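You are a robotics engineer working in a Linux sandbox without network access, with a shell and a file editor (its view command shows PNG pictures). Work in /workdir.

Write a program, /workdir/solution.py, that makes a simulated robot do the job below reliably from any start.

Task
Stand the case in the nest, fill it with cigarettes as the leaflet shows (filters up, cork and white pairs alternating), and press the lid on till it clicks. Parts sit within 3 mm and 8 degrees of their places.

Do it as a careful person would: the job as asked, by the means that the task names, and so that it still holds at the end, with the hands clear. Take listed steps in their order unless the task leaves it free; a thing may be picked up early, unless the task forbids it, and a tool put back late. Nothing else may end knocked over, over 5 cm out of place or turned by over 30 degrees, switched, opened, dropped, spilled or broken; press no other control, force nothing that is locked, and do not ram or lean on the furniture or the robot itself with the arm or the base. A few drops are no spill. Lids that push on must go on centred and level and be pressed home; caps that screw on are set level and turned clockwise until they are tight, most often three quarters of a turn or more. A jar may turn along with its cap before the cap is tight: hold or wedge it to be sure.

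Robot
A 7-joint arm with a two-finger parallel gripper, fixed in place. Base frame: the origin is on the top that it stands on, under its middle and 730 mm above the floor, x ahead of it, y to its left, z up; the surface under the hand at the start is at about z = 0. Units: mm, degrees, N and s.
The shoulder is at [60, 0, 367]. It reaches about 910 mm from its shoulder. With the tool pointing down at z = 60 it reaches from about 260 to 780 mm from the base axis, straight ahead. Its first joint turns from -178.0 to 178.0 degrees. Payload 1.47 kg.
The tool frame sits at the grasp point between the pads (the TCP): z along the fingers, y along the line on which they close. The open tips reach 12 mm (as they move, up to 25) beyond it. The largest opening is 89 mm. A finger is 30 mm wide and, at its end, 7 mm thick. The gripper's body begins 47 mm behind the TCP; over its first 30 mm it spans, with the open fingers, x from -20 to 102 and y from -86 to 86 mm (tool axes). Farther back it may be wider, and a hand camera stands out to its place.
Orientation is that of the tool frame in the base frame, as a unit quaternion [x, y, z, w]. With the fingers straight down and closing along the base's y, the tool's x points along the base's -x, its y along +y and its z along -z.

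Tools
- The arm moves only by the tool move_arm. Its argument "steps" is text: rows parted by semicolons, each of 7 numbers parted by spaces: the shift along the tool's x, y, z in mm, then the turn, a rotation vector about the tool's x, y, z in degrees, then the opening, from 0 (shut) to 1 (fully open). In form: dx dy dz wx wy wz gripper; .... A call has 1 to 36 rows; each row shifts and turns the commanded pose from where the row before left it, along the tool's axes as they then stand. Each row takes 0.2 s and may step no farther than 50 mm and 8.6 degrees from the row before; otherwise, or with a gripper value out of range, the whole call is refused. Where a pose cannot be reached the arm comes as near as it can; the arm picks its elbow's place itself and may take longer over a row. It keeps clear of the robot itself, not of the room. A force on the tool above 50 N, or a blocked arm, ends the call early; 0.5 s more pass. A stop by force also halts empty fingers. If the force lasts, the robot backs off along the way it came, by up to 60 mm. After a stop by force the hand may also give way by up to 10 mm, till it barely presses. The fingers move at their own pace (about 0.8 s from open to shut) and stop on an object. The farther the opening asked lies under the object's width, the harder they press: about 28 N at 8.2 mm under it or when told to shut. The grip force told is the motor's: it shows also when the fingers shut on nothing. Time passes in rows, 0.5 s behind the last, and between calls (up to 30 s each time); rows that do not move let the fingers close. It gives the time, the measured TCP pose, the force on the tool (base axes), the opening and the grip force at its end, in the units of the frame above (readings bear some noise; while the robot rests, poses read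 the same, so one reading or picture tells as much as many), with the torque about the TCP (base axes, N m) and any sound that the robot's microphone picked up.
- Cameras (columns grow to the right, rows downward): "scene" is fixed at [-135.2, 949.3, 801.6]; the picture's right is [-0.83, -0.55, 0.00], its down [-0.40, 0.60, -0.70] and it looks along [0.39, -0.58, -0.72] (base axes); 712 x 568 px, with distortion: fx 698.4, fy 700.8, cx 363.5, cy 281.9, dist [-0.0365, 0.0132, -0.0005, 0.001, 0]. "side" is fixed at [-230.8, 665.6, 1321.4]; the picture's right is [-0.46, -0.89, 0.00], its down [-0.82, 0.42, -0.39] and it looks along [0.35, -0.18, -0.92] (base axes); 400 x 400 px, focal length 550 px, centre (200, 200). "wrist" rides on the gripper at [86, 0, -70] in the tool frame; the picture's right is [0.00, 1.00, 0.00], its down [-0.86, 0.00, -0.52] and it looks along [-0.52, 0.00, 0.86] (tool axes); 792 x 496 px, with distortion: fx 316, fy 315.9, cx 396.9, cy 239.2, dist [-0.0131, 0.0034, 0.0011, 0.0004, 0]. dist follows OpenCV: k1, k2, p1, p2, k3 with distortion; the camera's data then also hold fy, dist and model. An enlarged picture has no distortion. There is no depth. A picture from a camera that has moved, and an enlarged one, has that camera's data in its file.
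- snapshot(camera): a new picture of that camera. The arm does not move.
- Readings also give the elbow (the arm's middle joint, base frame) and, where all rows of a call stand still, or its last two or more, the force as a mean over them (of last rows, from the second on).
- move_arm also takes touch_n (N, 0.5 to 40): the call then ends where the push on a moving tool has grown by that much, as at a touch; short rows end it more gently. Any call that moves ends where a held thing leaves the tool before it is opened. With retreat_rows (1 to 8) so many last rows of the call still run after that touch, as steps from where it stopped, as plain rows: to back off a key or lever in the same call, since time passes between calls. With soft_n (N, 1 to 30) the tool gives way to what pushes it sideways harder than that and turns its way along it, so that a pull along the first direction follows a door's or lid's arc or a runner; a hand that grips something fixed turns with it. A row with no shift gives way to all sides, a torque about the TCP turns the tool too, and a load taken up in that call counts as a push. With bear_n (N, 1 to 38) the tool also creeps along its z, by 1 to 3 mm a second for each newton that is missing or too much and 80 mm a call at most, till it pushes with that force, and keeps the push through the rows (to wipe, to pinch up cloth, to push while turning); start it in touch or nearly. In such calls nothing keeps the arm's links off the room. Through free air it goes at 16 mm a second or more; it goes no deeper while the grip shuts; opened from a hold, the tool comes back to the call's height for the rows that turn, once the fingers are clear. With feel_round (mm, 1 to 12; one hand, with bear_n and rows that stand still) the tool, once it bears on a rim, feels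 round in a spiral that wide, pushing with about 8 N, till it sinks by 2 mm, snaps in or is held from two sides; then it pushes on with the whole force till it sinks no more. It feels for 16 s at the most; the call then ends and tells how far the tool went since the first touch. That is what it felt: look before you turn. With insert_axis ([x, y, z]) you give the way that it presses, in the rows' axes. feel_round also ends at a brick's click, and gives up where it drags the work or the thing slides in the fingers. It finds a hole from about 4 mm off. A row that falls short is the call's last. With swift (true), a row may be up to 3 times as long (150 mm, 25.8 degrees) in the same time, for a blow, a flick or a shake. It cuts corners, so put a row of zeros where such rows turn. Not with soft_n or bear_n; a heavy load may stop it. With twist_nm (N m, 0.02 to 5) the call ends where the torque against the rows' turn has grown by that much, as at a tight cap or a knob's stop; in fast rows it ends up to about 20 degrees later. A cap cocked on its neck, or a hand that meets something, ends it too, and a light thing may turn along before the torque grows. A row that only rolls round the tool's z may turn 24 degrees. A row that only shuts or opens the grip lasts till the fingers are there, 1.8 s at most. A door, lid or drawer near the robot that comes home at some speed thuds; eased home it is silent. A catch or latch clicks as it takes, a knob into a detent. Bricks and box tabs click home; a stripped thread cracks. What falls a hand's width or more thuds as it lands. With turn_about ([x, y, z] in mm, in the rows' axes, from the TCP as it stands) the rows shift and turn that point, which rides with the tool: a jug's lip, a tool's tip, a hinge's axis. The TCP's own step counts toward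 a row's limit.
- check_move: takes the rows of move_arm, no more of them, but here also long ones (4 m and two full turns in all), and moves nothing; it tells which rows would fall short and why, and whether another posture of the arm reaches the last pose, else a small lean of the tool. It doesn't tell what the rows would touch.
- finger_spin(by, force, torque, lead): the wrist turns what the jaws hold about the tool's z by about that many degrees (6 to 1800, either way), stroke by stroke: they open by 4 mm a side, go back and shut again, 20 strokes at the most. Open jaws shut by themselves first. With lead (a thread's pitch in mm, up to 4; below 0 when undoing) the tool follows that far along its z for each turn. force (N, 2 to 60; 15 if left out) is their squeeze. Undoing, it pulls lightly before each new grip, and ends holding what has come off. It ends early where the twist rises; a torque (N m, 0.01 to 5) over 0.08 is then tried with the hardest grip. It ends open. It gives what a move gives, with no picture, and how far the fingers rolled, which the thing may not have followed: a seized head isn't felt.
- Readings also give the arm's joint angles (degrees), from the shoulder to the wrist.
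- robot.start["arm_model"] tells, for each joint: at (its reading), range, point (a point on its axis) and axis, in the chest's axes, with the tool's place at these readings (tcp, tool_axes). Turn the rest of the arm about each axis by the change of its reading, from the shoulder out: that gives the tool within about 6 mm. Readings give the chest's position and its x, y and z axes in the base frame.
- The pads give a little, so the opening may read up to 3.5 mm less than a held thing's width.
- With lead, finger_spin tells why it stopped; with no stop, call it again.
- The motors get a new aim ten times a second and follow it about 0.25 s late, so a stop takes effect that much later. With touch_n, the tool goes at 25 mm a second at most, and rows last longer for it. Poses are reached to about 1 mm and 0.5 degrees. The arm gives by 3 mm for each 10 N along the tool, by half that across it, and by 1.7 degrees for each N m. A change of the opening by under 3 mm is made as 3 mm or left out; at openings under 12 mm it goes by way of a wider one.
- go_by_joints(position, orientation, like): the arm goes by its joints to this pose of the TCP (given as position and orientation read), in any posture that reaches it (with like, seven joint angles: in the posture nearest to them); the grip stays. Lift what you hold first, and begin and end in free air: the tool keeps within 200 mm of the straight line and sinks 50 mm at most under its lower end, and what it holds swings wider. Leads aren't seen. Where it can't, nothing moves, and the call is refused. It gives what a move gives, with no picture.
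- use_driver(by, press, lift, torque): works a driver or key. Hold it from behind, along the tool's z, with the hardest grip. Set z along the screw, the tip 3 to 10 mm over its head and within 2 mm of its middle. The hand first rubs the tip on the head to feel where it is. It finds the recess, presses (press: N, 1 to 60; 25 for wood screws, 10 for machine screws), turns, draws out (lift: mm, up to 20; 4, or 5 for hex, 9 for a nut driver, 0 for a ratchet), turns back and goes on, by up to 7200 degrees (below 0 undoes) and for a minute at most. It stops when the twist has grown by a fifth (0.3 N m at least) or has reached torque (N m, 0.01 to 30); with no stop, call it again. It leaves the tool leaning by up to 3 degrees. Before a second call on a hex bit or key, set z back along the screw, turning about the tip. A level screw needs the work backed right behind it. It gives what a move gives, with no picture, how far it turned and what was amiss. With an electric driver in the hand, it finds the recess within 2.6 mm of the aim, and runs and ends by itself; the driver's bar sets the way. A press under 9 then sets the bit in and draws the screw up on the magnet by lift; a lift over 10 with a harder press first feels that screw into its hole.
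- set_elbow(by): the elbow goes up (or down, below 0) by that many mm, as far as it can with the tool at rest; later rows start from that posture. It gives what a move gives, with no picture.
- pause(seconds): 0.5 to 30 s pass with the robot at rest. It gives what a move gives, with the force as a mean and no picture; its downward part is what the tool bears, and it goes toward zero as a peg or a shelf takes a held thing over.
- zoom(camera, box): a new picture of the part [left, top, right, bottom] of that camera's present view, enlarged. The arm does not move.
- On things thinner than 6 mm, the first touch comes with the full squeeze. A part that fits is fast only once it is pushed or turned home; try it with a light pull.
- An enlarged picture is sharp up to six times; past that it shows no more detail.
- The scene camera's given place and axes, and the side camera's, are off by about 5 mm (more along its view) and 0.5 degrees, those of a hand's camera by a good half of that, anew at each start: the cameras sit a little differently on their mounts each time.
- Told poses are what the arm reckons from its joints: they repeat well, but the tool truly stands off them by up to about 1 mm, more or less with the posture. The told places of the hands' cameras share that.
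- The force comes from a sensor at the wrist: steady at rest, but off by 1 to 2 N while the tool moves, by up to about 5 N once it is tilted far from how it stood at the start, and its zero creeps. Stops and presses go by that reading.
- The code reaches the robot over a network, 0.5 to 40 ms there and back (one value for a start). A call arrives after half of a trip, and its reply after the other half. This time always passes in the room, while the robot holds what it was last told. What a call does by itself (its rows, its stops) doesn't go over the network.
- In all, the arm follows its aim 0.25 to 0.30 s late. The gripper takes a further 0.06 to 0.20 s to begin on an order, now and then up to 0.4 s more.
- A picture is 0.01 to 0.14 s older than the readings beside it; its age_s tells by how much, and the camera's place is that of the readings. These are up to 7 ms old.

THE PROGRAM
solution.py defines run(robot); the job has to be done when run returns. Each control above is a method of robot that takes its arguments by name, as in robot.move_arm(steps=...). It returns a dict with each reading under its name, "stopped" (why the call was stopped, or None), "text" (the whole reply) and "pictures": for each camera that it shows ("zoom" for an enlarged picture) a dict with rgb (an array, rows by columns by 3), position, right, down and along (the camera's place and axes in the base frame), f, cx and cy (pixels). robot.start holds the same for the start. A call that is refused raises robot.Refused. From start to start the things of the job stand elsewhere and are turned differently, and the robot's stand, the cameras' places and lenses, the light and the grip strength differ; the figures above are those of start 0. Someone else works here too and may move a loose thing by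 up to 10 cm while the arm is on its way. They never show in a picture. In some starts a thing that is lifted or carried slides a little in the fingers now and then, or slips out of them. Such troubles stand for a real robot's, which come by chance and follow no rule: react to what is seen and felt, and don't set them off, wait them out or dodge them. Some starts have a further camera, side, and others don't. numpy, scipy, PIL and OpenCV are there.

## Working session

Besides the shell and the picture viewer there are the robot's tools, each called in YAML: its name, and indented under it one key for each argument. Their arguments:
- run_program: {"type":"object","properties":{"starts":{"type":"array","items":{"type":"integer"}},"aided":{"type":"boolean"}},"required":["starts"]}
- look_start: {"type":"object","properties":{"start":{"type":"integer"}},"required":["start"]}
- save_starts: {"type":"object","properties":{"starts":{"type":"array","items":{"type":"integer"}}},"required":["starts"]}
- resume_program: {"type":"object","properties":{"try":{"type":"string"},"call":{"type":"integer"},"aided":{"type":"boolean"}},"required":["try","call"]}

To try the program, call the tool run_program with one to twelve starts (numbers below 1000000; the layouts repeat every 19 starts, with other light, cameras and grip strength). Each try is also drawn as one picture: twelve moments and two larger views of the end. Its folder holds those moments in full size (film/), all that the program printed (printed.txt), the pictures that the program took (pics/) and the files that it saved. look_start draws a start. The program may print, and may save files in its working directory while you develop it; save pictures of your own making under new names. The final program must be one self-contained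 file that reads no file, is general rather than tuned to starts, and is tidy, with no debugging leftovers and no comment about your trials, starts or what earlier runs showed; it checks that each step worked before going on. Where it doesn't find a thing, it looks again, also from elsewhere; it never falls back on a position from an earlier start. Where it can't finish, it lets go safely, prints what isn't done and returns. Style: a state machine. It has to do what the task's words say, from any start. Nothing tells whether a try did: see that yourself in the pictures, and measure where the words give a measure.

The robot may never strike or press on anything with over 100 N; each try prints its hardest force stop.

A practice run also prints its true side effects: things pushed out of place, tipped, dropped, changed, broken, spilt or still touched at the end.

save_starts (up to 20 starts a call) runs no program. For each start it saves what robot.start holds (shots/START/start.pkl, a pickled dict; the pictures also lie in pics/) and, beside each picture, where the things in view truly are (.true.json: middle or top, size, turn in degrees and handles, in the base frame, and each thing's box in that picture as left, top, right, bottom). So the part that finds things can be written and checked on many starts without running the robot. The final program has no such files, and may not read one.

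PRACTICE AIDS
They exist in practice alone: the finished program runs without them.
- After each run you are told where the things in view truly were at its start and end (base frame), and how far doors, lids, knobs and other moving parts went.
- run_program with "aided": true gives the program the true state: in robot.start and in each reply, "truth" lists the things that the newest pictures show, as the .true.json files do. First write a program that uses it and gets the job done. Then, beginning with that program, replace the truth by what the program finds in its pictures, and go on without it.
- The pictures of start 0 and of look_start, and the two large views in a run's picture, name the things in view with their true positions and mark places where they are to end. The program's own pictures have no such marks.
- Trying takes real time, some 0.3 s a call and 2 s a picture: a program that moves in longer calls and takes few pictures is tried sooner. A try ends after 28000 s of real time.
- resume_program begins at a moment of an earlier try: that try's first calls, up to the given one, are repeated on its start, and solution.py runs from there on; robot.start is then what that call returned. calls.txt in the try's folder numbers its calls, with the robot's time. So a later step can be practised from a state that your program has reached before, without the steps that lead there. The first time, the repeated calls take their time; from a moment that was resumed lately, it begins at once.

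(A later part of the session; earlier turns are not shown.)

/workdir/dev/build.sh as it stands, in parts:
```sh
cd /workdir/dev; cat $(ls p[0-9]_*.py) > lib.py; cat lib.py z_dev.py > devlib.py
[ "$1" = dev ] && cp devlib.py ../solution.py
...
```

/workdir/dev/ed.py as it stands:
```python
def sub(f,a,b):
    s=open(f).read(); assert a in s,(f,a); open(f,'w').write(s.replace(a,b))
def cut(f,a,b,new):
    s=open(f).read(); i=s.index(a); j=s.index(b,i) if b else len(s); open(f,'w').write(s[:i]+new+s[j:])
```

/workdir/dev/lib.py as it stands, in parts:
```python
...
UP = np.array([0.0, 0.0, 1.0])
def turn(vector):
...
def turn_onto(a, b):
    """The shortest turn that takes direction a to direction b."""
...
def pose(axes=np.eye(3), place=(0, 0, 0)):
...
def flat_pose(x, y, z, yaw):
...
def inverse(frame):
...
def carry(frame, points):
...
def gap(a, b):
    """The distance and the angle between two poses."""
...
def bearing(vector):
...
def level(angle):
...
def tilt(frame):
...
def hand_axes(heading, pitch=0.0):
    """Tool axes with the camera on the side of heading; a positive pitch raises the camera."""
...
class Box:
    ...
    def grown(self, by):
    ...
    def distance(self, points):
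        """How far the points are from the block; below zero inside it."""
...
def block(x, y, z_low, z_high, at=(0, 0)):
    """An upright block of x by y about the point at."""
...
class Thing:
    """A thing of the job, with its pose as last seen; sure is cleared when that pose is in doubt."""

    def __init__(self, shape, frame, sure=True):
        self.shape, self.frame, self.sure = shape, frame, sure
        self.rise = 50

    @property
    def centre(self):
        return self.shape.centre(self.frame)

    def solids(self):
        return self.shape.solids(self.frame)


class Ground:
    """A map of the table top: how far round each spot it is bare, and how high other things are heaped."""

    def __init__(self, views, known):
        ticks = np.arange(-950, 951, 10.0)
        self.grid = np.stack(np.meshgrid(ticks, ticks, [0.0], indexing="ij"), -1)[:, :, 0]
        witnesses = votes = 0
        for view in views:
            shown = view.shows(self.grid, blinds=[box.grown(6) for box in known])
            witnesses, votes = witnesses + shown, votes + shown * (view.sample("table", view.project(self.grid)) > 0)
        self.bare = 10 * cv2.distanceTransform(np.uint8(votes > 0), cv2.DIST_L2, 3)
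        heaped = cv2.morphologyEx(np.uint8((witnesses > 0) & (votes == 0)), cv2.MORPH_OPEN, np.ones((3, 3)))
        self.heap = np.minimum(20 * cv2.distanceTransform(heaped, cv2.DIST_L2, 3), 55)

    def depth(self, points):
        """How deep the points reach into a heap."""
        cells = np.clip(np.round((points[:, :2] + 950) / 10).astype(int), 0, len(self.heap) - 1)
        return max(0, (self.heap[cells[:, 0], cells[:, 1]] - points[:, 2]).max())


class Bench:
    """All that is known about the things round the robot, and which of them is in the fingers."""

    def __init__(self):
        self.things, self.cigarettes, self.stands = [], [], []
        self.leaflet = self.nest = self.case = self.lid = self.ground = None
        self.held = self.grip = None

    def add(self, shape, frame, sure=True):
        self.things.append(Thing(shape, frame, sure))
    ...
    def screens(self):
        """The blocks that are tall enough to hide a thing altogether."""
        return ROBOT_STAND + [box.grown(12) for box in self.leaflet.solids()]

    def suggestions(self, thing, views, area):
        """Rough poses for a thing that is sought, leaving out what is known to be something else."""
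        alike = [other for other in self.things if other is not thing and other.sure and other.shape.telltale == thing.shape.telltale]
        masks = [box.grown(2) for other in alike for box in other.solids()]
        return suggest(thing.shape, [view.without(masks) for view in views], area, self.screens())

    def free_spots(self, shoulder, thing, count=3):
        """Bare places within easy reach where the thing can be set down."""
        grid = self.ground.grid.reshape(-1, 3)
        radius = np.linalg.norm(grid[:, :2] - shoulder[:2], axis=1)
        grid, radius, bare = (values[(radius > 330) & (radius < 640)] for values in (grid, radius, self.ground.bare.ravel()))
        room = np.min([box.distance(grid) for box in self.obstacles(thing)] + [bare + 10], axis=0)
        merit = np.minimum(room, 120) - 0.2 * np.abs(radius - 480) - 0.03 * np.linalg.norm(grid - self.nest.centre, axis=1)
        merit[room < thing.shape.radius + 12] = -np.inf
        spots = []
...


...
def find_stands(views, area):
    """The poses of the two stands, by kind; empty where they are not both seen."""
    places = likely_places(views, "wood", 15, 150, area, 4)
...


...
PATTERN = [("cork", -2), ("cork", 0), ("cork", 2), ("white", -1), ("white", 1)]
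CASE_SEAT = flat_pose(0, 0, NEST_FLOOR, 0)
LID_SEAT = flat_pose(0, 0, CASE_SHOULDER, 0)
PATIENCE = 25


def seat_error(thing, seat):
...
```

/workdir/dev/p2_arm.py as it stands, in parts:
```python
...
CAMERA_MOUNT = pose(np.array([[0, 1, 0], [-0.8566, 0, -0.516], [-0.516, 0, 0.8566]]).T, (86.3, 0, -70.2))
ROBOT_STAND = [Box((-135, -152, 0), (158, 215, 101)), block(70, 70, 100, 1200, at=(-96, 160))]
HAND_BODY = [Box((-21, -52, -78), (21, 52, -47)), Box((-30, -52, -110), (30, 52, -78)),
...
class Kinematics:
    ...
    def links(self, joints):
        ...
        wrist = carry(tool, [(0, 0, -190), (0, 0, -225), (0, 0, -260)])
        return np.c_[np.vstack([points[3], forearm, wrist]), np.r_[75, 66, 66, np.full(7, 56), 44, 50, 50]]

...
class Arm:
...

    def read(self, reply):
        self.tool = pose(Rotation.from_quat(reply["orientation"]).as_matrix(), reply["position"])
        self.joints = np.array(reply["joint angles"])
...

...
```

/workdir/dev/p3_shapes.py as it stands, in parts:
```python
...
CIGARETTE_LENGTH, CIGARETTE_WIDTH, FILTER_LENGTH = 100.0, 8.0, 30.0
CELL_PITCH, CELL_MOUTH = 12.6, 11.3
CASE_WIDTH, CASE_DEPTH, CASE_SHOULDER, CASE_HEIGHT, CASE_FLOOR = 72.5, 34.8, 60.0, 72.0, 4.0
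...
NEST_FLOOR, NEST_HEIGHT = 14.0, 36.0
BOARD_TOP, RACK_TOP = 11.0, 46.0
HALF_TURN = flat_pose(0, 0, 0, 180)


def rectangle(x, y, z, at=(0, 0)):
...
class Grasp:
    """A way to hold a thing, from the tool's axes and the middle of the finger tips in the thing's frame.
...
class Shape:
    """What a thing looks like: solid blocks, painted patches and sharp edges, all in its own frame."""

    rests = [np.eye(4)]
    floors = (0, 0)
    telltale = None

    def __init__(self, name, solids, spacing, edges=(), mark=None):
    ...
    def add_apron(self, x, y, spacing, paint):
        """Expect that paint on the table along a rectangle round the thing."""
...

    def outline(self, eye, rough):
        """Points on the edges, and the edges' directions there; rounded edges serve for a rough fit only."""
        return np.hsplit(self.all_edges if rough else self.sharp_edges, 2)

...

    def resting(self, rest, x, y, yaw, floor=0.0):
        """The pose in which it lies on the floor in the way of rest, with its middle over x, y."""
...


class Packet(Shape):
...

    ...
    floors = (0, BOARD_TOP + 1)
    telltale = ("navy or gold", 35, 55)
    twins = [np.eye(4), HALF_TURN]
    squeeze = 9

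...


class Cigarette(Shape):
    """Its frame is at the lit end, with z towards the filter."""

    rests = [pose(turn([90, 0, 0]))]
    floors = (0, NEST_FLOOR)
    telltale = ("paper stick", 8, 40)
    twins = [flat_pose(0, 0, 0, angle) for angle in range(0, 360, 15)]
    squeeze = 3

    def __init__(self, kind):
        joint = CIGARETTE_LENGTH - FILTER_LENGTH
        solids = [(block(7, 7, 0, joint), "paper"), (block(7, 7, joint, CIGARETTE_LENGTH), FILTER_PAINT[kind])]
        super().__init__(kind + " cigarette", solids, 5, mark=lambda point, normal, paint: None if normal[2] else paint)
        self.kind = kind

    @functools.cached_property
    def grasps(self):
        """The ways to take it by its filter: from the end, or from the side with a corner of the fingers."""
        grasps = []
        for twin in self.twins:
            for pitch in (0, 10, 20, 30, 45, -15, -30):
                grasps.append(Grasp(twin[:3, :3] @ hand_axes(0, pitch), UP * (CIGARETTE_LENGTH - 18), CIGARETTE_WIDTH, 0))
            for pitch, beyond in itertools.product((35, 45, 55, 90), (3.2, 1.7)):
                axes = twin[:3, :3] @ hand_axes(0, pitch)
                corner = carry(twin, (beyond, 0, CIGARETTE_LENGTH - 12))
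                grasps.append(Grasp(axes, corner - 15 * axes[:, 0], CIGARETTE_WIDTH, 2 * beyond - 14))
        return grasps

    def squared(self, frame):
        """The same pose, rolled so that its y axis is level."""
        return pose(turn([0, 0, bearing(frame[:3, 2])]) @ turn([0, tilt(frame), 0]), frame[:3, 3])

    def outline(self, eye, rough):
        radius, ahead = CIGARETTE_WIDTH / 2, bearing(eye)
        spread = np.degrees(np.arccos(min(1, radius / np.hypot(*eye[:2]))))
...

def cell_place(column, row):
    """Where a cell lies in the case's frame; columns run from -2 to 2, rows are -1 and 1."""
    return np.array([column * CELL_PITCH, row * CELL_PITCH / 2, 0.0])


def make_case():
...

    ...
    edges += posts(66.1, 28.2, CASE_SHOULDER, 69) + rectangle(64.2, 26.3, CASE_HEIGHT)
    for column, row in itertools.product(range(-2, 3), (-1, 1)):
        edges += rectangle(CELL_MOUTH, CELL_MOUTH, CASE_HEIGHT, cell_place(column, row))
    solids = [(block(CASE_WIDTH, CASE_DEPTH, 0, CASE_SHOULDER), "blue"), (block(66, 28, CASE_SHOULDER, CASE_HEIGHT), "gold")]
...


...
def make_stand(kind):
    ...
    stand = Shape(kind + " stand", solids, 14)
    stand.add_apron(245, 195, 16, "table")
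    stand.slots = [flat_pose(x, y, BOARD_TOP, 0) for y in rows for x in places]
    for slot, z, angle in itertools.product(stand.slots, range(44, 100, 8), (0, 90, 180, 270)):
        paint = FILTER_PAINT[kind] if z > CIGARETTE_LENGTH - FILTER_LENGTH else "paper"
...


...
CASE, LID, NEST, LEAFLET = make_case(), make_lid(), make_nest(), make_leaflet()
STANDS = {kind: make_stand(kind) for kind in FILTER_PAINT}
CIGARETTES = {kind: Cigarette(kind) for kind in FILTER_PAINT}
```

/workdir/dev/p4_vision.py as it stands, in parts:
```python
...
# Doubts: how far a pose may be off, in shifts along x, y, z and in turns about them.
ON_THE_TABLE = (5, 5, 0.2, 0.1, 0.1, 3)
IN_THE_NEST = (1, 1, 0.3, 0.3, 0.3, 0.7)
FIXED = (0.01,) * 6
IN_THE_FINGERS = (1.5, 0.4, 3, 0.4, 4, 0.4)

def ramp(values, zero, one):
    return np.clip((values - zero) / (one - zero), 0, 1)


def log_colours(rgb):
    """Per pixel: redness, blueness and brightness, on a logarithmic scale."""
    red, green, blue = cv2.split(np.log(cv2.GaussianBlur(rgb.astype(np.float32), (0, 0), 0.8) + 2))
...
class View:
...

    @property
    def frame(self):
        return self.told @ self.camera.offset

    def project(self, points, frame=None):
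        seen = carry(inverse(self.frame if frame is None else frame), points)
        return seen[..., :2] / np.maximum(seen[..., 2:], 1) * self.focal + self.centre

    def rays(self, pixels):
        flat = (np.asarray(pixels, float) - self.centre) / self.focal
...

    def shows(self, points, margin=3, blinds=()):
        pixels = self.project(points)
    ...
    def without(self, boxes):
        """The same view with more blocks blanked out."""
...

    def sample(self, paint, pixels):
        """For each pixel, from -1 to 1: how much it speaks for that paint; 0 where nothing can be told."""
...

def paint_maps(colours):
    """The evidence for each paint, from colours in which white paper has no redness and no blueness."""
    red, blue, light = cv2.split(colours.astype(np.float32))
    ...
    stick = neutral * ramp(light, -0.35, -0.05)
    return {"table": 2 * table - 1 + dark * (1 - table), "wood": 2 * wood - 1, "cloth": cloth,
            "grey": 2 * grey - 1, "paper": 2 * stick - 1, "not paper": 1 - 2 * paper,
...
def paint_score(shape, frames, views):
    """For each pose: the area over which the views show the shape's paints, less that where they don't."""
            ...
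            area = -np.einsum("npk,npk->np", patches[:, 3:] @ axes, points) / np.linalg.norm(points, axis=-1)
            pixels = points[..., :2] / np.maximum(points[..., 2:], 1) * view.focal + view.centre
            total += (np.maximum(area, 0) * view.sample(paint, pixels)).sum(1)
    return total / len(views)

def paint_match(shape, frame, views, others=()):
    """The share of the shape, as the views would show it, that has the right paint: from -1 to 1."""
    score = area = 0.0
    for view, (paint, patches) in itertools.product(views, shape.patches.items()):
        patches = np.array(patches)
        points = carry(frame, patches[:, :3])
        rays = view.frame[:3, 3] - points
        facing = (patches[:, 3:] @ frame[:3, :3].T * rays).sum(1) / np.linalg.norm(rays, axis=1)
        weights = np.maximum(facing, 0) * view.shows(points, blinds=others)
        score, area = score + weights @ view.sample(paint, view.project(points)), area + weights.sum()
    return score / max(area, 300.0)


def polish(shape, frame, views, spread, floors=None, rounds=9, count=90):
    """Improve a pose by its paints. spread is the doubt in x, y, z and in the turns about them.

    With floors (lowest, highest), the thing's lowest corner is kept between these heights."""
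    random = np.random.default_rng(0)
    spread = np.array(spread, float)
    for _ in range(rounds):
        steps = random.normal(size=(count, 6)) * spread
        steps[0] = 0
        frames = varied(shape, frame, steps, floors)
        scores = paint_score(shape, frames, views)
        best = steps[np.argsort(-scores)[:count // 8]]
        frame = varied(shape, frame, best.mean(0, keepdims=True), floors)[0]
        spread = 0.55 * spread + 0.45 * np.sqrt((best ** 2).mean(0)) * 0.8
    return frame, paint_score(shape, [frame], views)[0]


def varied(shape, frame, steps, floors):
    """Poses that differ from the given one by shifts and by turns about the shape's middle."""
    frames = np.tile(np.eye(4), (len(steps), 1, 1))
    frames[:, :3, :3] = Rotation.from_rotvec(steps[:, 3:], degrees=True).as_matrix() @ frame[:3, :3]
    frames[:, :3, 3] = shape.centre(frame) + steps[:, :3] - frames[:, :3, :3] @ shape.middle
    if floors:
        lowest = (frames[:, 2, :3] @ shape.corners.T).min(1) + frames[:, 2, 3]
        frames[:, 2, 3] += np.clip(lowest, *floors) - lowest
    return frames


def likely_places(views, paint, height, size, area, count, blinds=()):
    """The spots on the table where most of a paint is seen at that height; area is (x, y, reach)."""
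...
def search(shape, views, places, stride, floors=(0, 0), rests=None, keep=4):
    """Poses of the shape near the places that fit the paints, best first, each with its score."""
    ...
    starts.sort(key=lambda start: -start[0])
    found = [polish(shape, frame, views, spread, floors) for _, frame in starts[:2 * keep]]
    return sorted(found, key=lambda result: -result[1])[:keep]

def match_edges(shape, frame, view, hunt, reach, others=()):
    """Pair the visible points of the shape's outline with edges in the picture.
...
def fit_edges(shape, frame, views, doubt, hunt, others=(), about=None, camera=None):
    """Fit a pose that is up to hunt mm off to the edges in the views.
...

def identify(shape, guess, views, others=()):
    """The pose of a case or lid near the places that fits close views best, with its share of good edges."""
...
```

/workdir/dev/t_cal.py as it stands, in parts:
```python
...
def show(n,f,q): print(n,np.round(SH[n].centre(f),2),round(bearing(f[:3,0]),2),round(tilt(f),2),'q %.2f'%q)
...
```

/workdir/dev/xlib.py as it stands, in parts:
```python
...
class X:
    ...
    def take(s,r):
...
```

View /tmp/m.jpg

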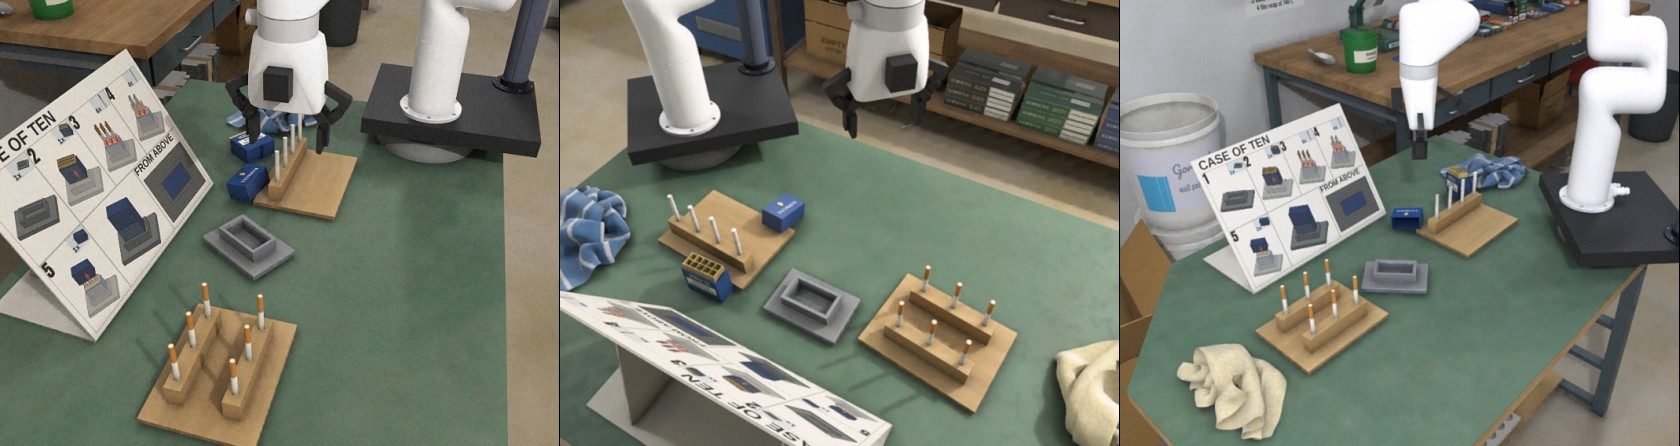

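```bash
cd /workdir/dev; mkdir -p old; cp p[0-9]_*.py old/; python - <<'E'
from ed import sub,cut
def between(f,a,b,new):
    s=open(f).read(); i=s.index(a); j=s.index(b,i) if b else len(s); open(f,'w').write(s[:i]+new+s[j:])
f='p2_arm.py'
sub(f,'block(70, 70, 100, 1200, at=(-96, 160))','block(50, 50, 100, 1200, at=(-96, 160))')
sub(f,'np.r_[75, 66, 66,','np.r_[68, 64, 64,')
sub(f,'''    def read(self, reply):
        self.tool =''','''    @property
    def frame(self):
        return self.tool

    def read(self, reply):
        self.tool =''')

f='p3_shapes.py'
sub(f,'''    rests = [np.eye(4)]
    floors = (0, 0)
''','''    rests = [np.eye(4)]
    twins = [np.eye(4), HALF_TURN]
    floors = (0, 0)
''')
sub(f,'''    telltale = ("navy or gold", 35, 55)
    twins = [np.eye(4), HALF_TURN]
''','''    telltale = ("navy or gold", 35, 55)
''')
sub(f,'''    def resting(self, rest''','''    def nearest_twin(self, frame, other):
        """Of the poses that look the same as frame, the one that is turned least from the other."""
        return min((frame @ twin for twin in self.twins), key=lambda twin: gap(twin, other)[1])

    def resting(self, rest''')
between(f,'class Cigarette(Shape):','    def outline(self, eye, rough):\n        radius','''class Cigarette(Shape):
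    """Its frame is at the lit end, with z towards the filter."""

    rests = [pose(turn([90, 0, 0]))]
    twins = [flat_pose(0, 0, 0, angle) for angle in range(0, 360, 15)]
    squeeze = 3

    def __init__(self, kind):
        super().__init__(kind + " cigarette", [(block(7, 7, 0, CIGARETTE_LENGTH), None)], 50)
        self.kind = kind

    @functools.cached_property
    def grasps(self):
        """The ways to take it: by the filter from its end or with a corner of the fingers, or across the paper."""
        grasps = []
        for twin in self.twins:
            for pitch in (0, 10, 20, 30, 45, -15, -30):
                grasps.append(Grasp(twin[:3, :3] @ hand_axes(0, pitch), UP * (CIGARETTE_LENGTH - 18), CIGARETTE_WIDTH, 0))
            for pitch, beyond, play in itertools.product((35, 45, 55, 65, -45, -55), (3.2, 1.7), (16, 8)):
                axes = twin[:3, :3] @ hand_axes(0, pitch)
                corner = np.sign(pitch) * twin[:3, 0] * beyond + UP * (CIGARETTE_LENGTH - 14)
                merit = 2 * beyond - 14 - (play < 16) * 4
                grasps.append(Grasp(axes, corner - np.sign(pitch) * 15 * axes[:, 0], CIGARETTE_WIDTH, merit, play))
            for height, pitch, play in itertools.product((50, 20, 80), (90, -90), (16, 8)):
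                axes = twin[:3, :3] @ hand_axes(0, pitch)
                merit = -10 - abs(height - 50) / 15 - (play < 16) * 4
                grasps.append(Grasp(axes, UP * height + 3.2 * axes[:, 2], CIGARETTE_WIDTH, merit, play))
        return grasps

    def squared(self, frame):
        """The same pose, rolled so that its y axis is level."""
        return pose(turn([0, 0, bearing(frame[:3, 2])]) @ turn([0, tilt(frame), 0]), frame[:3, 3])

''')
sub(f,'''    stand.add_apron(245, 195, 16, "table")
''','''    stand.add_apron(245, 195, 16, "table")
    stand.kind, stand.twins, stand.telltale = kind, Shape.twins[:len(rows)], ("wood", 15, 150)
''')
sub(f,'''HALF_TURN = flat_pose(0, 0, 0, 180)
''','''HALF_TURN = flat_pose(0, 0, 0, 180)
END_FOR_END = pose(turn([180, 0, 0]), (0, 0, CIGARETTE_LENGTH))
''')

f='p4_vision.py'
between(f,'ON_THE_TABLE =','def ramp','''ON_THE_TABLE = (5, 5, 0.2, 0.1, 0.1, 3)
IN_THE_NEST = (1.5, 1.5, 0.3, 0.4, 0.4, 1)
IN_THE_RACK = (4, 4, 0.3, 0.3, 0.3, 0.01)
IN_A_CELL = (1, 1, 2, 0.7, 0.7, 0.01)
IN_THE_FINGERS = (2.5, 0.4, 3, 0.4, 5, 0.4)
JUST_SEEN = (1.5, 1.5, 0.8, 0.6, 0.6, 1)
FREE = (5, 5, 5, 8, 8, 8)
FIXED = (0.01,) * 6


''')
between(f,'    def sample(self, paint','def paint_maps','''    def look_up(self, paint, pixels):
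        if not self.paints:
            width = CIGARETTE_WIDTH * self.focal * max(0.3, -self.told[2, 2]) / self.told[2, 3]
            maps = paint_maps(log_colours(self.rgb) - self.camera.table - (0.2, 0.13, 0), width)
            self.paints.update({name: np.int8(np.round(80 * np.clip(value, -1.5, 1.5))) for name, value in maps.items()})
        spots = np.clip(pixels + 0.5, 0, self.size - 1).astype(np.intp)
        index = spots[..., 1] * self.size[0] + spots[..., 0]
        return self.paints[paint].take(index) / np.float32(80), self.known.take(index)

    def sample(self, paint, pixels):
        """For each pixel, from -1 to 1: how much it speaks for that paint; 0 where nothing can be told."""
        evidence, known = self.look_up(paint, pixels)
        return evidence * known

    def pixels(self, points):
        """Where points that are given in the camera's own frame show."""
        return points[..., :2] / np.maximum(points[..., 2:], 1) * self.focal + self.centre


''')
sub(f,'''        seen = carry(inverse(self.frame if frame is None else frame), points)
        return seen[..., :2] / np.maximum(seen[..., 2:], 1) * self.focal + self.centre
''','''        return self.pixels(carry(inverse(self.frame if frame is None else frame), points))
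''')
between(f,'    def rays(self','    def shows(','')
sub(f,'''def paint_maps(colours):
    """The evidence for each paint, from colours in which white paper has no redness and no blueness."""''','''def paint_maps(colours, width):
    """The evidence for each paint, from colours in which white paper has no redness and no blueness.

    width is that of a cigarette on the table, in pixels."""''')
sub(f,'''    return {"table": 2''','''    whiteness = light + np.minimum(np.minimum(red, blue), 0)
    ridge = cv2.morphologyEx(whiteness, cv2.MORPH_TOPHAT, np.ones((int(2.5 * width) | 1,) * 2))
    return {"whiteness": whiteness, "streak": stick * ramp(ridge, 0.15, 0.4), "blueness": 2 * blue,
            "table": 2''')
sub(f,'''            pixels = points[..., :2] / np.maximum(points[..., 2:], 1) * view.focal + view.centre
            total += (np.maximum(area, 0) * view.sample(paint, pixels)).sum(1)''','''            total += (np.maximum(area, 0) * view.sample(paint, view.pixels(points))).sum(1)''')
between(f,'def paint_match(','def likely_places','''def paint_match(shape, frame, views, others=()):
    """The share of the shape, as the views would show it, that has the right paint: from -1 to 1."""
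    score = area = 0.0
    for view, (paint, patches) in itertools.product(views, shape.patches.items()):
        patches = np.array(patches)
        points = carry(frame, patches[:, :3])
        rays = view.frame[:3, 3] - points
        facing = (patches[:, 3:] @ frame[:3, :3].T * rays).sum(1) / np.linalg.norm(rays, axis=1)
        weights = np.maximum(facing, 0) * view.shows(points, blinds=others)
        score, area = score + weights @ view.sample(paint, view.project(points)), area + weights.sum()
    return score / max(area, 300.0)


STATIONS = np.r_[0, np.arange(2.5, CIGARETTE_LENGTH, 5), CIGARETTE_LENGTH].astype(np.float32)
STATION_WEIGHTS = np.r_[2, np.ones(len(STATIONS) - 2), 4]


def stick_evidence(shape, frames, view):
    """For each pose of a cigarette and each station along it: how well it stands out from what is beside it."""
    def stands_out(paint, inner, outer):
        (a, a_known), (b, b_known) = view.look_up(paint, view.pixels(inner)), view.look_up(paint, view.pixels(outer))
        return np.clip((a - b) / (0.3 if paint == "whiteness" else 0.6), -0.5, 1) * a_known * b_known

    def flanks(paint, points):
        wide = [stands_out(paint, points, points + side * 9 * across) for side in (-1, 1)]
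        snug = [stands_out(paint, points + side * 2.2 * across, points + side * 6 * across) for side in (-1, 1)]
        return (np.minimum(*wide) + np.minimum(*snug)) / 2

    seen = (inverse(view.frame) @ frames).astype(np.float32)
    axis = seen[:, None, :3, 2]
    points = seen[:, None, :3, 3] + STATIONS[:, None] * axis
    ray = points[:, 10:11] / np.linalg.norm(points[:, 10:11], axis=-1, keepdims=True)
    across = np.cross(axis, ray)
    across /= np.linalg.norm(across, axis=-1, keepdims=True) + 1e-6
    outward = np.cross(ray, across) * np.float32([[-1], [1]])
    ends = points[:, [0, -1]] + outward * np.abs((axis * ray).sum(-1, keepdims=True)) * CIGARETTE_WIDTH / 2
    tips = stands_out("whiteness", ends - 2.5 * outward, ends + 2.5 * outward)
    joint = np.searchsorted(STATIONS, CIGARETTE_LENGTH - FILTER_LENGTH)
    filter_paint = "cork stick" if shape.kind == "cork" else "whiteness"
    if shape.kind == "cork":
        tips[:, 1] = np.maximum(tips[:, 1], stands_out(filter_paint, ends - 1.2 * outward, ends + 2.5 * outward)[:, 1])
    return np.c_[tips[:, 0], flanks("whiteness", points[:, 1:joint]), flanks(filter_paint, points[:, joint:-1]), tips[:, 1]]


def score(shape, frames, views):
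    """For each pose: how much the views speak for it."""
    if isinstance(shape, Cigarette):
        return np.mean([stick_evidence(shape, frames, view) @ STATION_WEIGHTS for view in views], axis=0)
    return paint_score(shape, frames, views)


def match(shape, frame, views, others=()):
    """From -1 to 1: how well the part of the shape that the views would show agrees with them."""
    if not isinstance(shape, Cigarette):
        return paint_match(shape, frame, views, others)
    weights = [STATION_WEIGHTS * view.shows(carry(frame, STATIONS[:, None] * UP), blinds=others) for view in views]
    evidence = [stick_evidence(shape, frame[None], view)[0] for view in views]
    return np.sum(np.multiply(weights, evidence)) / max(np.sum(weights), 6)


def polish(shape, frame, judge, spread, floors=None, about=None, rounds=9, count=90):
    """Improve a pose by trying others round it; judge scores a list of poses. Gives the pose and its score.

    spread is a doubt as for fit_edges. With floors (lowest, highest), the lowest corner is kept between them."""
    def varied(steps):
        moves = np.tile(np.eye(4), (len(steps), 1, 1))
        moves[:, :3, :3], moves[:, :3, 3] = Rotation.from_rotvec(steps[:, 3:], degrees=True).as_matrix(), steps[:, :3]
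        frames = about @ moves @ inverse(about) @ frame
        if floors:
            lowest = (frames[:, 2, :3] @ shape.corners.T).min(1) + frames[:, 2, 3]
            frames[:, 2, 3] += np.clip(lowest, *floors) - lowest
        return frames

    about = pose(place=shape.centre(frame)) if about is None else about
    random = np.random.default_rng(0)
    middle, spread = np.zeros(6), np.array(spread, float)
    for _ in range(rounds):
        steps = middle + random.normal(size=(count, 6)) * spread * (np.arange(count) > 0)[:, None]
        best = steps[np.argsort(-judge(varied(steps)))[:count // 8]]
        middle, spread = best.mean(0), 0.55 * spread + 0.36 * np.sqrt(((best - middle) ** 2).mean(0))
    return varied(middle[None])[0], judge(varied(middle[None]))[0]


def judge_of(shape, views):
    return lambda frames: score(shape, frames, views)


''')
sub(f,'polish(shape, frame, views, spread, floors) for','polish(shape, frame, judge_of(shape, views), spread, floors) for')
sub(f,'''def match_edges(''','''def search_stick(shape, views, places, keep):
    """Poses of a cigarette that pass near the places and fit the views, best first, each with its score."""
    random, count, found = np.random.default_rng(0), 2500, []
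    for place in places:
        slopes = random.uniform(-60, 90, count) * (random.random(count) < 0.5)
        frames = np.tile(np.eye(4), (count, 1, 1))
        frames[:, :3, :3] = Rotation.from_euler("yz", np.c_[90 - slopes, random.uniform(0, 360, count)], degrees=True).as_matrix()
        frames[:, :3, 3] = place + random.normal(0, 3.5, (count, 3)) - frames[:, :3, 2] * random.uniform(10, 90, (count, 1))
        scores = score(shape, frames, views)
        found += [(frames[k], scores[k]) for k in np.argsort(-scores)[:2]]
    found.sort(key=lambda result: -result[1])
    found = [polish(shape, frame, judge_of(shape, views), (5, 5, 3, 4, 4, 4), (0, 120), rounds=12) for frame, _ in found[:3 * keep]]
    return sorted(found, key=lambda result: -result[1])


def match_edges(''')
between(f,'def identify(',None,'''def refine(shape, frame, views, doubt, hunt, others, about=None):
    """Fit a pose to the edges, both as it is and as the paints would have it. Gives the better fit and its share."""
    wide = 1.5 * np.array(doubt)
    starts = [frame] + [polish(shape, frame, judge_of(shape, views), wide * size, about=about, count=160)[0] for size in (1, 2)]
    fits = [fit_edges(shape, start, views, doubt, hunt, others, about) for start in starts]
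    merits = [2 * share + match(shape, fitted, views, others) for fitted, share in fits]
    return fits[np.argmax(np.add(merits, (0.1, 0, 0)))]


def identify(shape, guess, views, others):
    """The pose of a case, lid or nest near the guess that fits close views best, with its share of good edges."""
    doubt = FREE if isinstance(shape, Packet) else ON_THE_TABLE
    starts = [guess]
    for frame, _ in search(shape, views, [shape.centre(guess)[:2]], 7, shape.floors, keep=3):
        rest = max(shape.rests, key=lambda rest: abs(rest[2, :3] @ frame[2, :3]) + 0.1 * rest[2, 2] * frame[2, 2])
        flat = pose(turn_onto(frame[:3, :3] @ rest[2, :3] * np.sign(rest[2, :3] @ frame[2, :3]), UP) @ frame[:3, :3])
        flats = [shape.resting(flat, *shape.centre(frame)[:2], 0, floor) for floor in set(shape.floors)]
        starts += [frame] + [polish(shape, start, judge_of(shape, views), (3, 3, 0, 0, 0, 3), rounds=5)[0] for start in flats]
    fits = [fit_edges(shape, fit_edges(shape, start, views, doubt, 5, others)[0], views, doubt, 2, others) for start in starts]
    return max(fits, key=lambda fit: 2 * fit[1] + paint_match(shape, fit[0], views, others))


def ring_strength(frame, views):
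    """How clearly the views show the gold ring that a white cigarette has where its filter begins."""
    heights, total = np.arange(-10, 10, 0.2), 0.0
    for view in views:
        eye = carry(inverse(frame), view.frame[:3, 3])
        lines = [level(bearing(eye) + angle) * CIGARETTE_WIDTH / 2 for angle in (-30, -15, 0, 15, 30)]
        points = np.array(lines)[:, None] + UP * (CIGARETTE_LENGTH - FILTER_LENGTH + heights[:, None])
        blueness = view.sample("blueness", view.project(carry(frame, points))).mean(0)
        total += np.median(blueness) - blueness[np.abs(heights) < 4].min()
    return total


def identify_stick(shape, starts, views, others):
    """The pose of a cigarette near one of the starts that fits close views best, with its share of good edges."""
    fits = [refine(shape, start, views, (3, 3, 2, 2, 2, 2), 3, others) for start in starts]
    frame, share = max(fits, key=lambda fit: 2 * fit[1] + match(shape, fit[0], views, others))
    if shape.kind == "white" and tilt(frame) > 30 and ring_strength(frame @ END_FOR_END, views) > ring_strength(frame, views):
        frame = frame @ END_FOR_END
    for floor in (0, BOARD_TOP):
        middle = np.r_[shape.centre(frame)[:2], floor + CIGARETTE_WIDTH / 2]
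        if abs(tilt(frame) - 90) < 3.5 and abs(shape.centre(frame)[2] - middle[2]) < 3.5:
            axes = turn([0, 0, bearing(frame[:3, 2])]) @ turn([0, 90, 0])
            frame = fit_edges(shape, pose(axes, middle - axes @ shape.middle), views, (2, 2, 0.01, 0.01, 0.01, 2), 2, others)[0]
    return shape.squared(frame), share
''')
E
cat > p5_bench.py <<'E'


# ---------------------------------------------------------------- the bench


class Thing:
    """A thing of the job, with its pose as last seen; sure is cleared when that pose is in doubt.

    It moves along with its base, which is the thing that it stands in, or the arm."""

    def __init__(self, shape, frame, base=None):
        self.shape, self.sure = shape, True
        self.put(frame, base)

    def put(self, frame, base=None):
        self.base = base
        self.frame = frame

    @property
    def frame(self):
        return self.base.frame @ self.local if self.base else self.local

    @frame.setter
    def frame(self, frame):
        self.local = inverse(self.base.frame) @ frame if self.base else frame

    @property
    def centre(self):
        return self.shape.centre(self.frame)

    @property
    def corners(self):
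        return carry(self.frame, self.shape.corners)

    @property
    def rise(self):
        """How far it has to be lifted to come free."""
        rim = self.base.corners[:, 2].max() if isinstance(self.base, Thing) else 0
        return max(50, rim + 15 - self.corners[:, 2].min())

    def solids(self):
        return self.shape.solids(self.frame)

    def rides(self, other):
        return self.base is other or (isinstance(self.base, Thing) and self.base.rides(other))


class Ground:
    """A map of the table top: how far round each spot it is bare, and how high other things are heaped."""

    def __init__(self, views, known):
        ticks = np.arange(-950, 951, 10.0)
        self.grid = np.stack(np.meshgrid(ticks, ticks, [0.0], indexing="ij"), -1)[:, :, 0]
        witnesses = votes = 0
        for view in views:
            shown = view.shows(self.grid, blinds=[box.grown(6) for box in known])
            witnesses, votes = witnesses + shown, votes + shown * (view.sample("table", view.project(self.grid)) > 0)
        self.bare = 10 * cv2.distanceTransform(np.uint8(votes > 0), cv2.DIST_L2, 3)
        heaped = cv2.morphologyEx(np.uint8((witnesses > 0) & (votes == 0)), cv2.MORPH_OPEN, np.ones((3, 3)))
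        self.heap = np.minimum(20 * cv2.distanceTransform(heaped, cv2.DIST_L2, 3), 55)

    def depth(self, points):
        """How deep the points reach into a heap."""
        cells = np.clip(np.round((points[:, :2] + 950) / 10).astype(int), 0, len(self.heap) - 1)
        return max(0, (self.heap[cells[:, 0], cells[:, 1]] - points[:, 2]).max())


class Bench:
    """All that is known about the things round the robot, and which of them is in the fingers."""

    def __init__(self):
        self.things, self.cigarettes, self.stands = [], [], []
        self.leaflet = self.nest = self.case = self.lid = self.ground = self.held = None

    def add(self, shape, frame, base=None):
        self.things.append(Thing(shape, frame, base))
        return self.things[-1]

    def obstacles(self, *ignored):
        carried = [thing for thing in self.things if self.held and (thing is self.held or thing.rides(self.held))]
        standing = [thing for thing in self.things if thing.sure or not isinstance(thing.shape, Cigarette)]
        return ROBOT_STAND + [box for thing in standing if thing not in (*carried, *ignored) for box in thing.solids()]

    def screens(self):
        """The blocks that are tall enough to hide a thing altogether."""
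        return ROBOT_STAND + [box.grown(12) for box in self.leaflet.solids()]

    def rivals(self, thing):
        """The other things that are known for sure and that might be taken for this one."""
        return [other for other in self.things
                if other is not thing and other.sure and other.shape.telltale == thing.shape.telltale and other is not self.leaflet]

    def suggestions(self, thing, views, area):
        """Rough poses for a thing that is sought, leaving out what is known to be something else."""
        masks = [box.grown(3) for other in self.rivals(thing) for box in other.solids()]
        if isinstance(thing.shape, Cigarette):
            return suggest_stick(thing.shape, [view.without(masks + self.screens()) for view in views], area, self.screens())
        return suggest(thing.shape, [view.without(masks) for view in views], area, self.screens())

    def holes(self):
        """The holes that a cigarette can stand in, each as the thing that has it and a pose in that thing."""
        return [(self.case, cell_seat(*cell)) for cell in CELLS] + [(stand, slot) for stand in self.stands for slot in stand.shape.slots]

    def settle(self, cigarette, frame):
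        """Note a cigarette's pose, and with it the hole that it stands in, if any."""
        for base, seat in self.holes():
            aside, above, leaning = seat_error(frame, base.frame @ seat)
            if aside < 5 and -5 < above < 28 and leaning < 12:
                return cigarette.put(frame, base)
        return cigarette.put(frame)

    def filling(self):
        """The cigarettes that are down in a cell of their kind, by cell."""
        inside = [thing for thing in self.cigarettes if thing.sure and thing.base is self.case]
        return {cell: thing for thing, (cell, kind) in itertools.product(inside, CELLS.items())
                if thing.shape.kind == kind and np.linalg.norm((thing.local - cell_seat(*cell))[:3, 3] / (5, 5, 3.5)) < 1}

    def free_spots(self, shoulder, thing, count=3):
        """Bare places within easy reach where the thing can be set down."""
        grid = self.ground.grid.reshape(-1, 3)
        radius = np.linalg.norm(grid[:, :2] - shoulder[:2], axis=1)
        grid, radius, bare = (values[(radius > 330) & (radius < 640)] for values in (grid, radius, self.ground.bare.ravel()))
        room = np.min([box.distance(grid) for box in self.obstacles(thing)] + [bare + 10], axis=0)
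        merit = np.minimum(room, 120) - 0.2 * np.abs(radius - 480) - 0.03 * np.linalg.norm(grid - self.nest.centre, axis=1)
        merit[room < thing.shape.radius + 12] = -np.inf
        spots = []
        while len(spots) < count and merit.max() > -np.inf:
            spots.append(grid[merit.argmax()])
            merit[np.linalg.norm(grid - spots[-1], axis=1) < 80] = -np.inf
        return spots


def seat_error(frame, seat):
    """How far a pose is from a seat: sideways, upwards, and in the angle of its upright axis."""
    frame = inverse(seat) @ frame
    return np.hypot(*frame[:2, 3]), frame[2, 3], tilt(frame)


def around(place, by):
    return [place + by * np.array(corner) for corner in itertools.product((-1, 1), repeat=2)]


def find_stands(views, area):
    """The poses of the two stands, by kind; empty where they are not both seen."""
    places = likely_places(views, "wood", 15, 150, area, 4)
    found = [[search(shape, views, around(place, 20), 14, keep=2)[0] for place in places] for shape in STANDS.values()]
    pairs = [pair for pair in itertools.product(*found) if gap(pair[0][0], pair[1][0])[0] > 150]
    best = max(pairs, key=lambda pair: pair[0][1] + pair[1][1], default=())
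    stands = {kind: frame for kind, (frame, _) in zip(STANDS, best) if paint_match(STANDS[kind], frame, views) > 0.42}
    return stands if len(stands) == len(STANDS) else {}


def measure_stand(stand, frame, slots, views):
    """A stand's pose, made exact by the cigarettes that stand in these slots."""
    def judge(frames):
        return sum(score(CIGARETTES[stand.kind], frames @ slot, views) for slot in slots)

    return polish(stand, frame, judge, (5, 5, 0, 0, 0, 2), count=200)[0] if slots else frame


def find_leaflet(views, area):
    places = [near for place in likely_places(views, "paper", 100, 250, area, 2) for near in around(place, 45)]
    found = [frame for frame, _ in search(LEAFLET, views, places, 28, keep=3) if paint_match(LEAFLET, frame, views) > 0.45]
    return found[0] if found else None


def distinct(shape, found, views, least):
    """Of scored poses, the best one at each place, if it matches the views that well; the best come first."""
    kept = []
    for frame, _ in sorted(found, key=lambda result: -result[1]):
        apart = all(np.linalg.norm(shape.centre(frame) - shape.centre(other)) > 25 for other in kept)
        if apart and match(shape, frame, views) > least:
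            kept.append(frame)
    return kept


def suggest(shape, views, area, blinds):
    """Rough poses of a loose thing, one for each place where the views may show it."""
    paint, height, size = shape.telltale
    places = likely_places(views, paint, height, size, area, 8, blinds)
    found = [search(shape, views, around(place, 20) if size > 120 else [place], 11, shape.floors, keep=1)[0] for place in places]
    return distinct(shape, found, views, 0.15)


def suggest_stick(shape, views, area, blinds):
    """Rough poses of a cigarette that may lie or lean anywhere, on the table or on another thing."""
    places = [np.r_[place, height] for height, count in ((4, 6), (15, 3), (30, 3), (50, 2), (90, 2), (118, 1))
              for place in likely_places(views, "streak", height, 22, area, count, blinds)]
    return distinct(shape, search_stick(shape, views, places, keep=4), views, 0.12)
E
python - <<'E'
import sys; sys.path.insert(0,'/workdir/dev')
from ed import sub
f='/workdir/dev/p3_shapes.py'
sub(f,'''def cell_place(column, row):
    """Where a cell lies in the case's frame; columns run from -2 to 2, rows are -1 and 1."""
    return np.array([column * CELL_PITCH, row * CELL_PITCH / 2, 0.0])''','''def cell_seat(column, row):
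    """The pose of a cigarette in a cell, in the case's frame."""
    return pose(place=(column * CELL_PITCH, row * CELL_PITCH / 2, CASE_FLOOR))''')
sub(f,'''    for column, row in itertools.product(range(-2, 3), (-1, 1)):
        edges += rectangle(CELL_MOUTH, CELL_MOUTH, CASE_HEIGHT, cell_place(column, row))''','''    for cell in CELLS:
        edges += rectangle(CELL_MOUTH, CELL_MOUTH, CASE_HEIGHT, cell_seat(*cell)[:2, 3])''')
sub(f,'''END_FOR_END =''','''CASE_SEAT = flat_pose(0, 0, NEST_FLOOR, 0)
LID_SEAT = flat_pose(0, 0, CASE_SHOULDER, 0)
# The leaflet's pattern, by column and row, in the order of its steps.
CELLS = {(column, row): "white" if column % 2 else "cork" for column in (-2, 0, 2, -1, 1) for row in (-1, 1)}
END_FOR_END =''')
E
```

```text
(no output)
```

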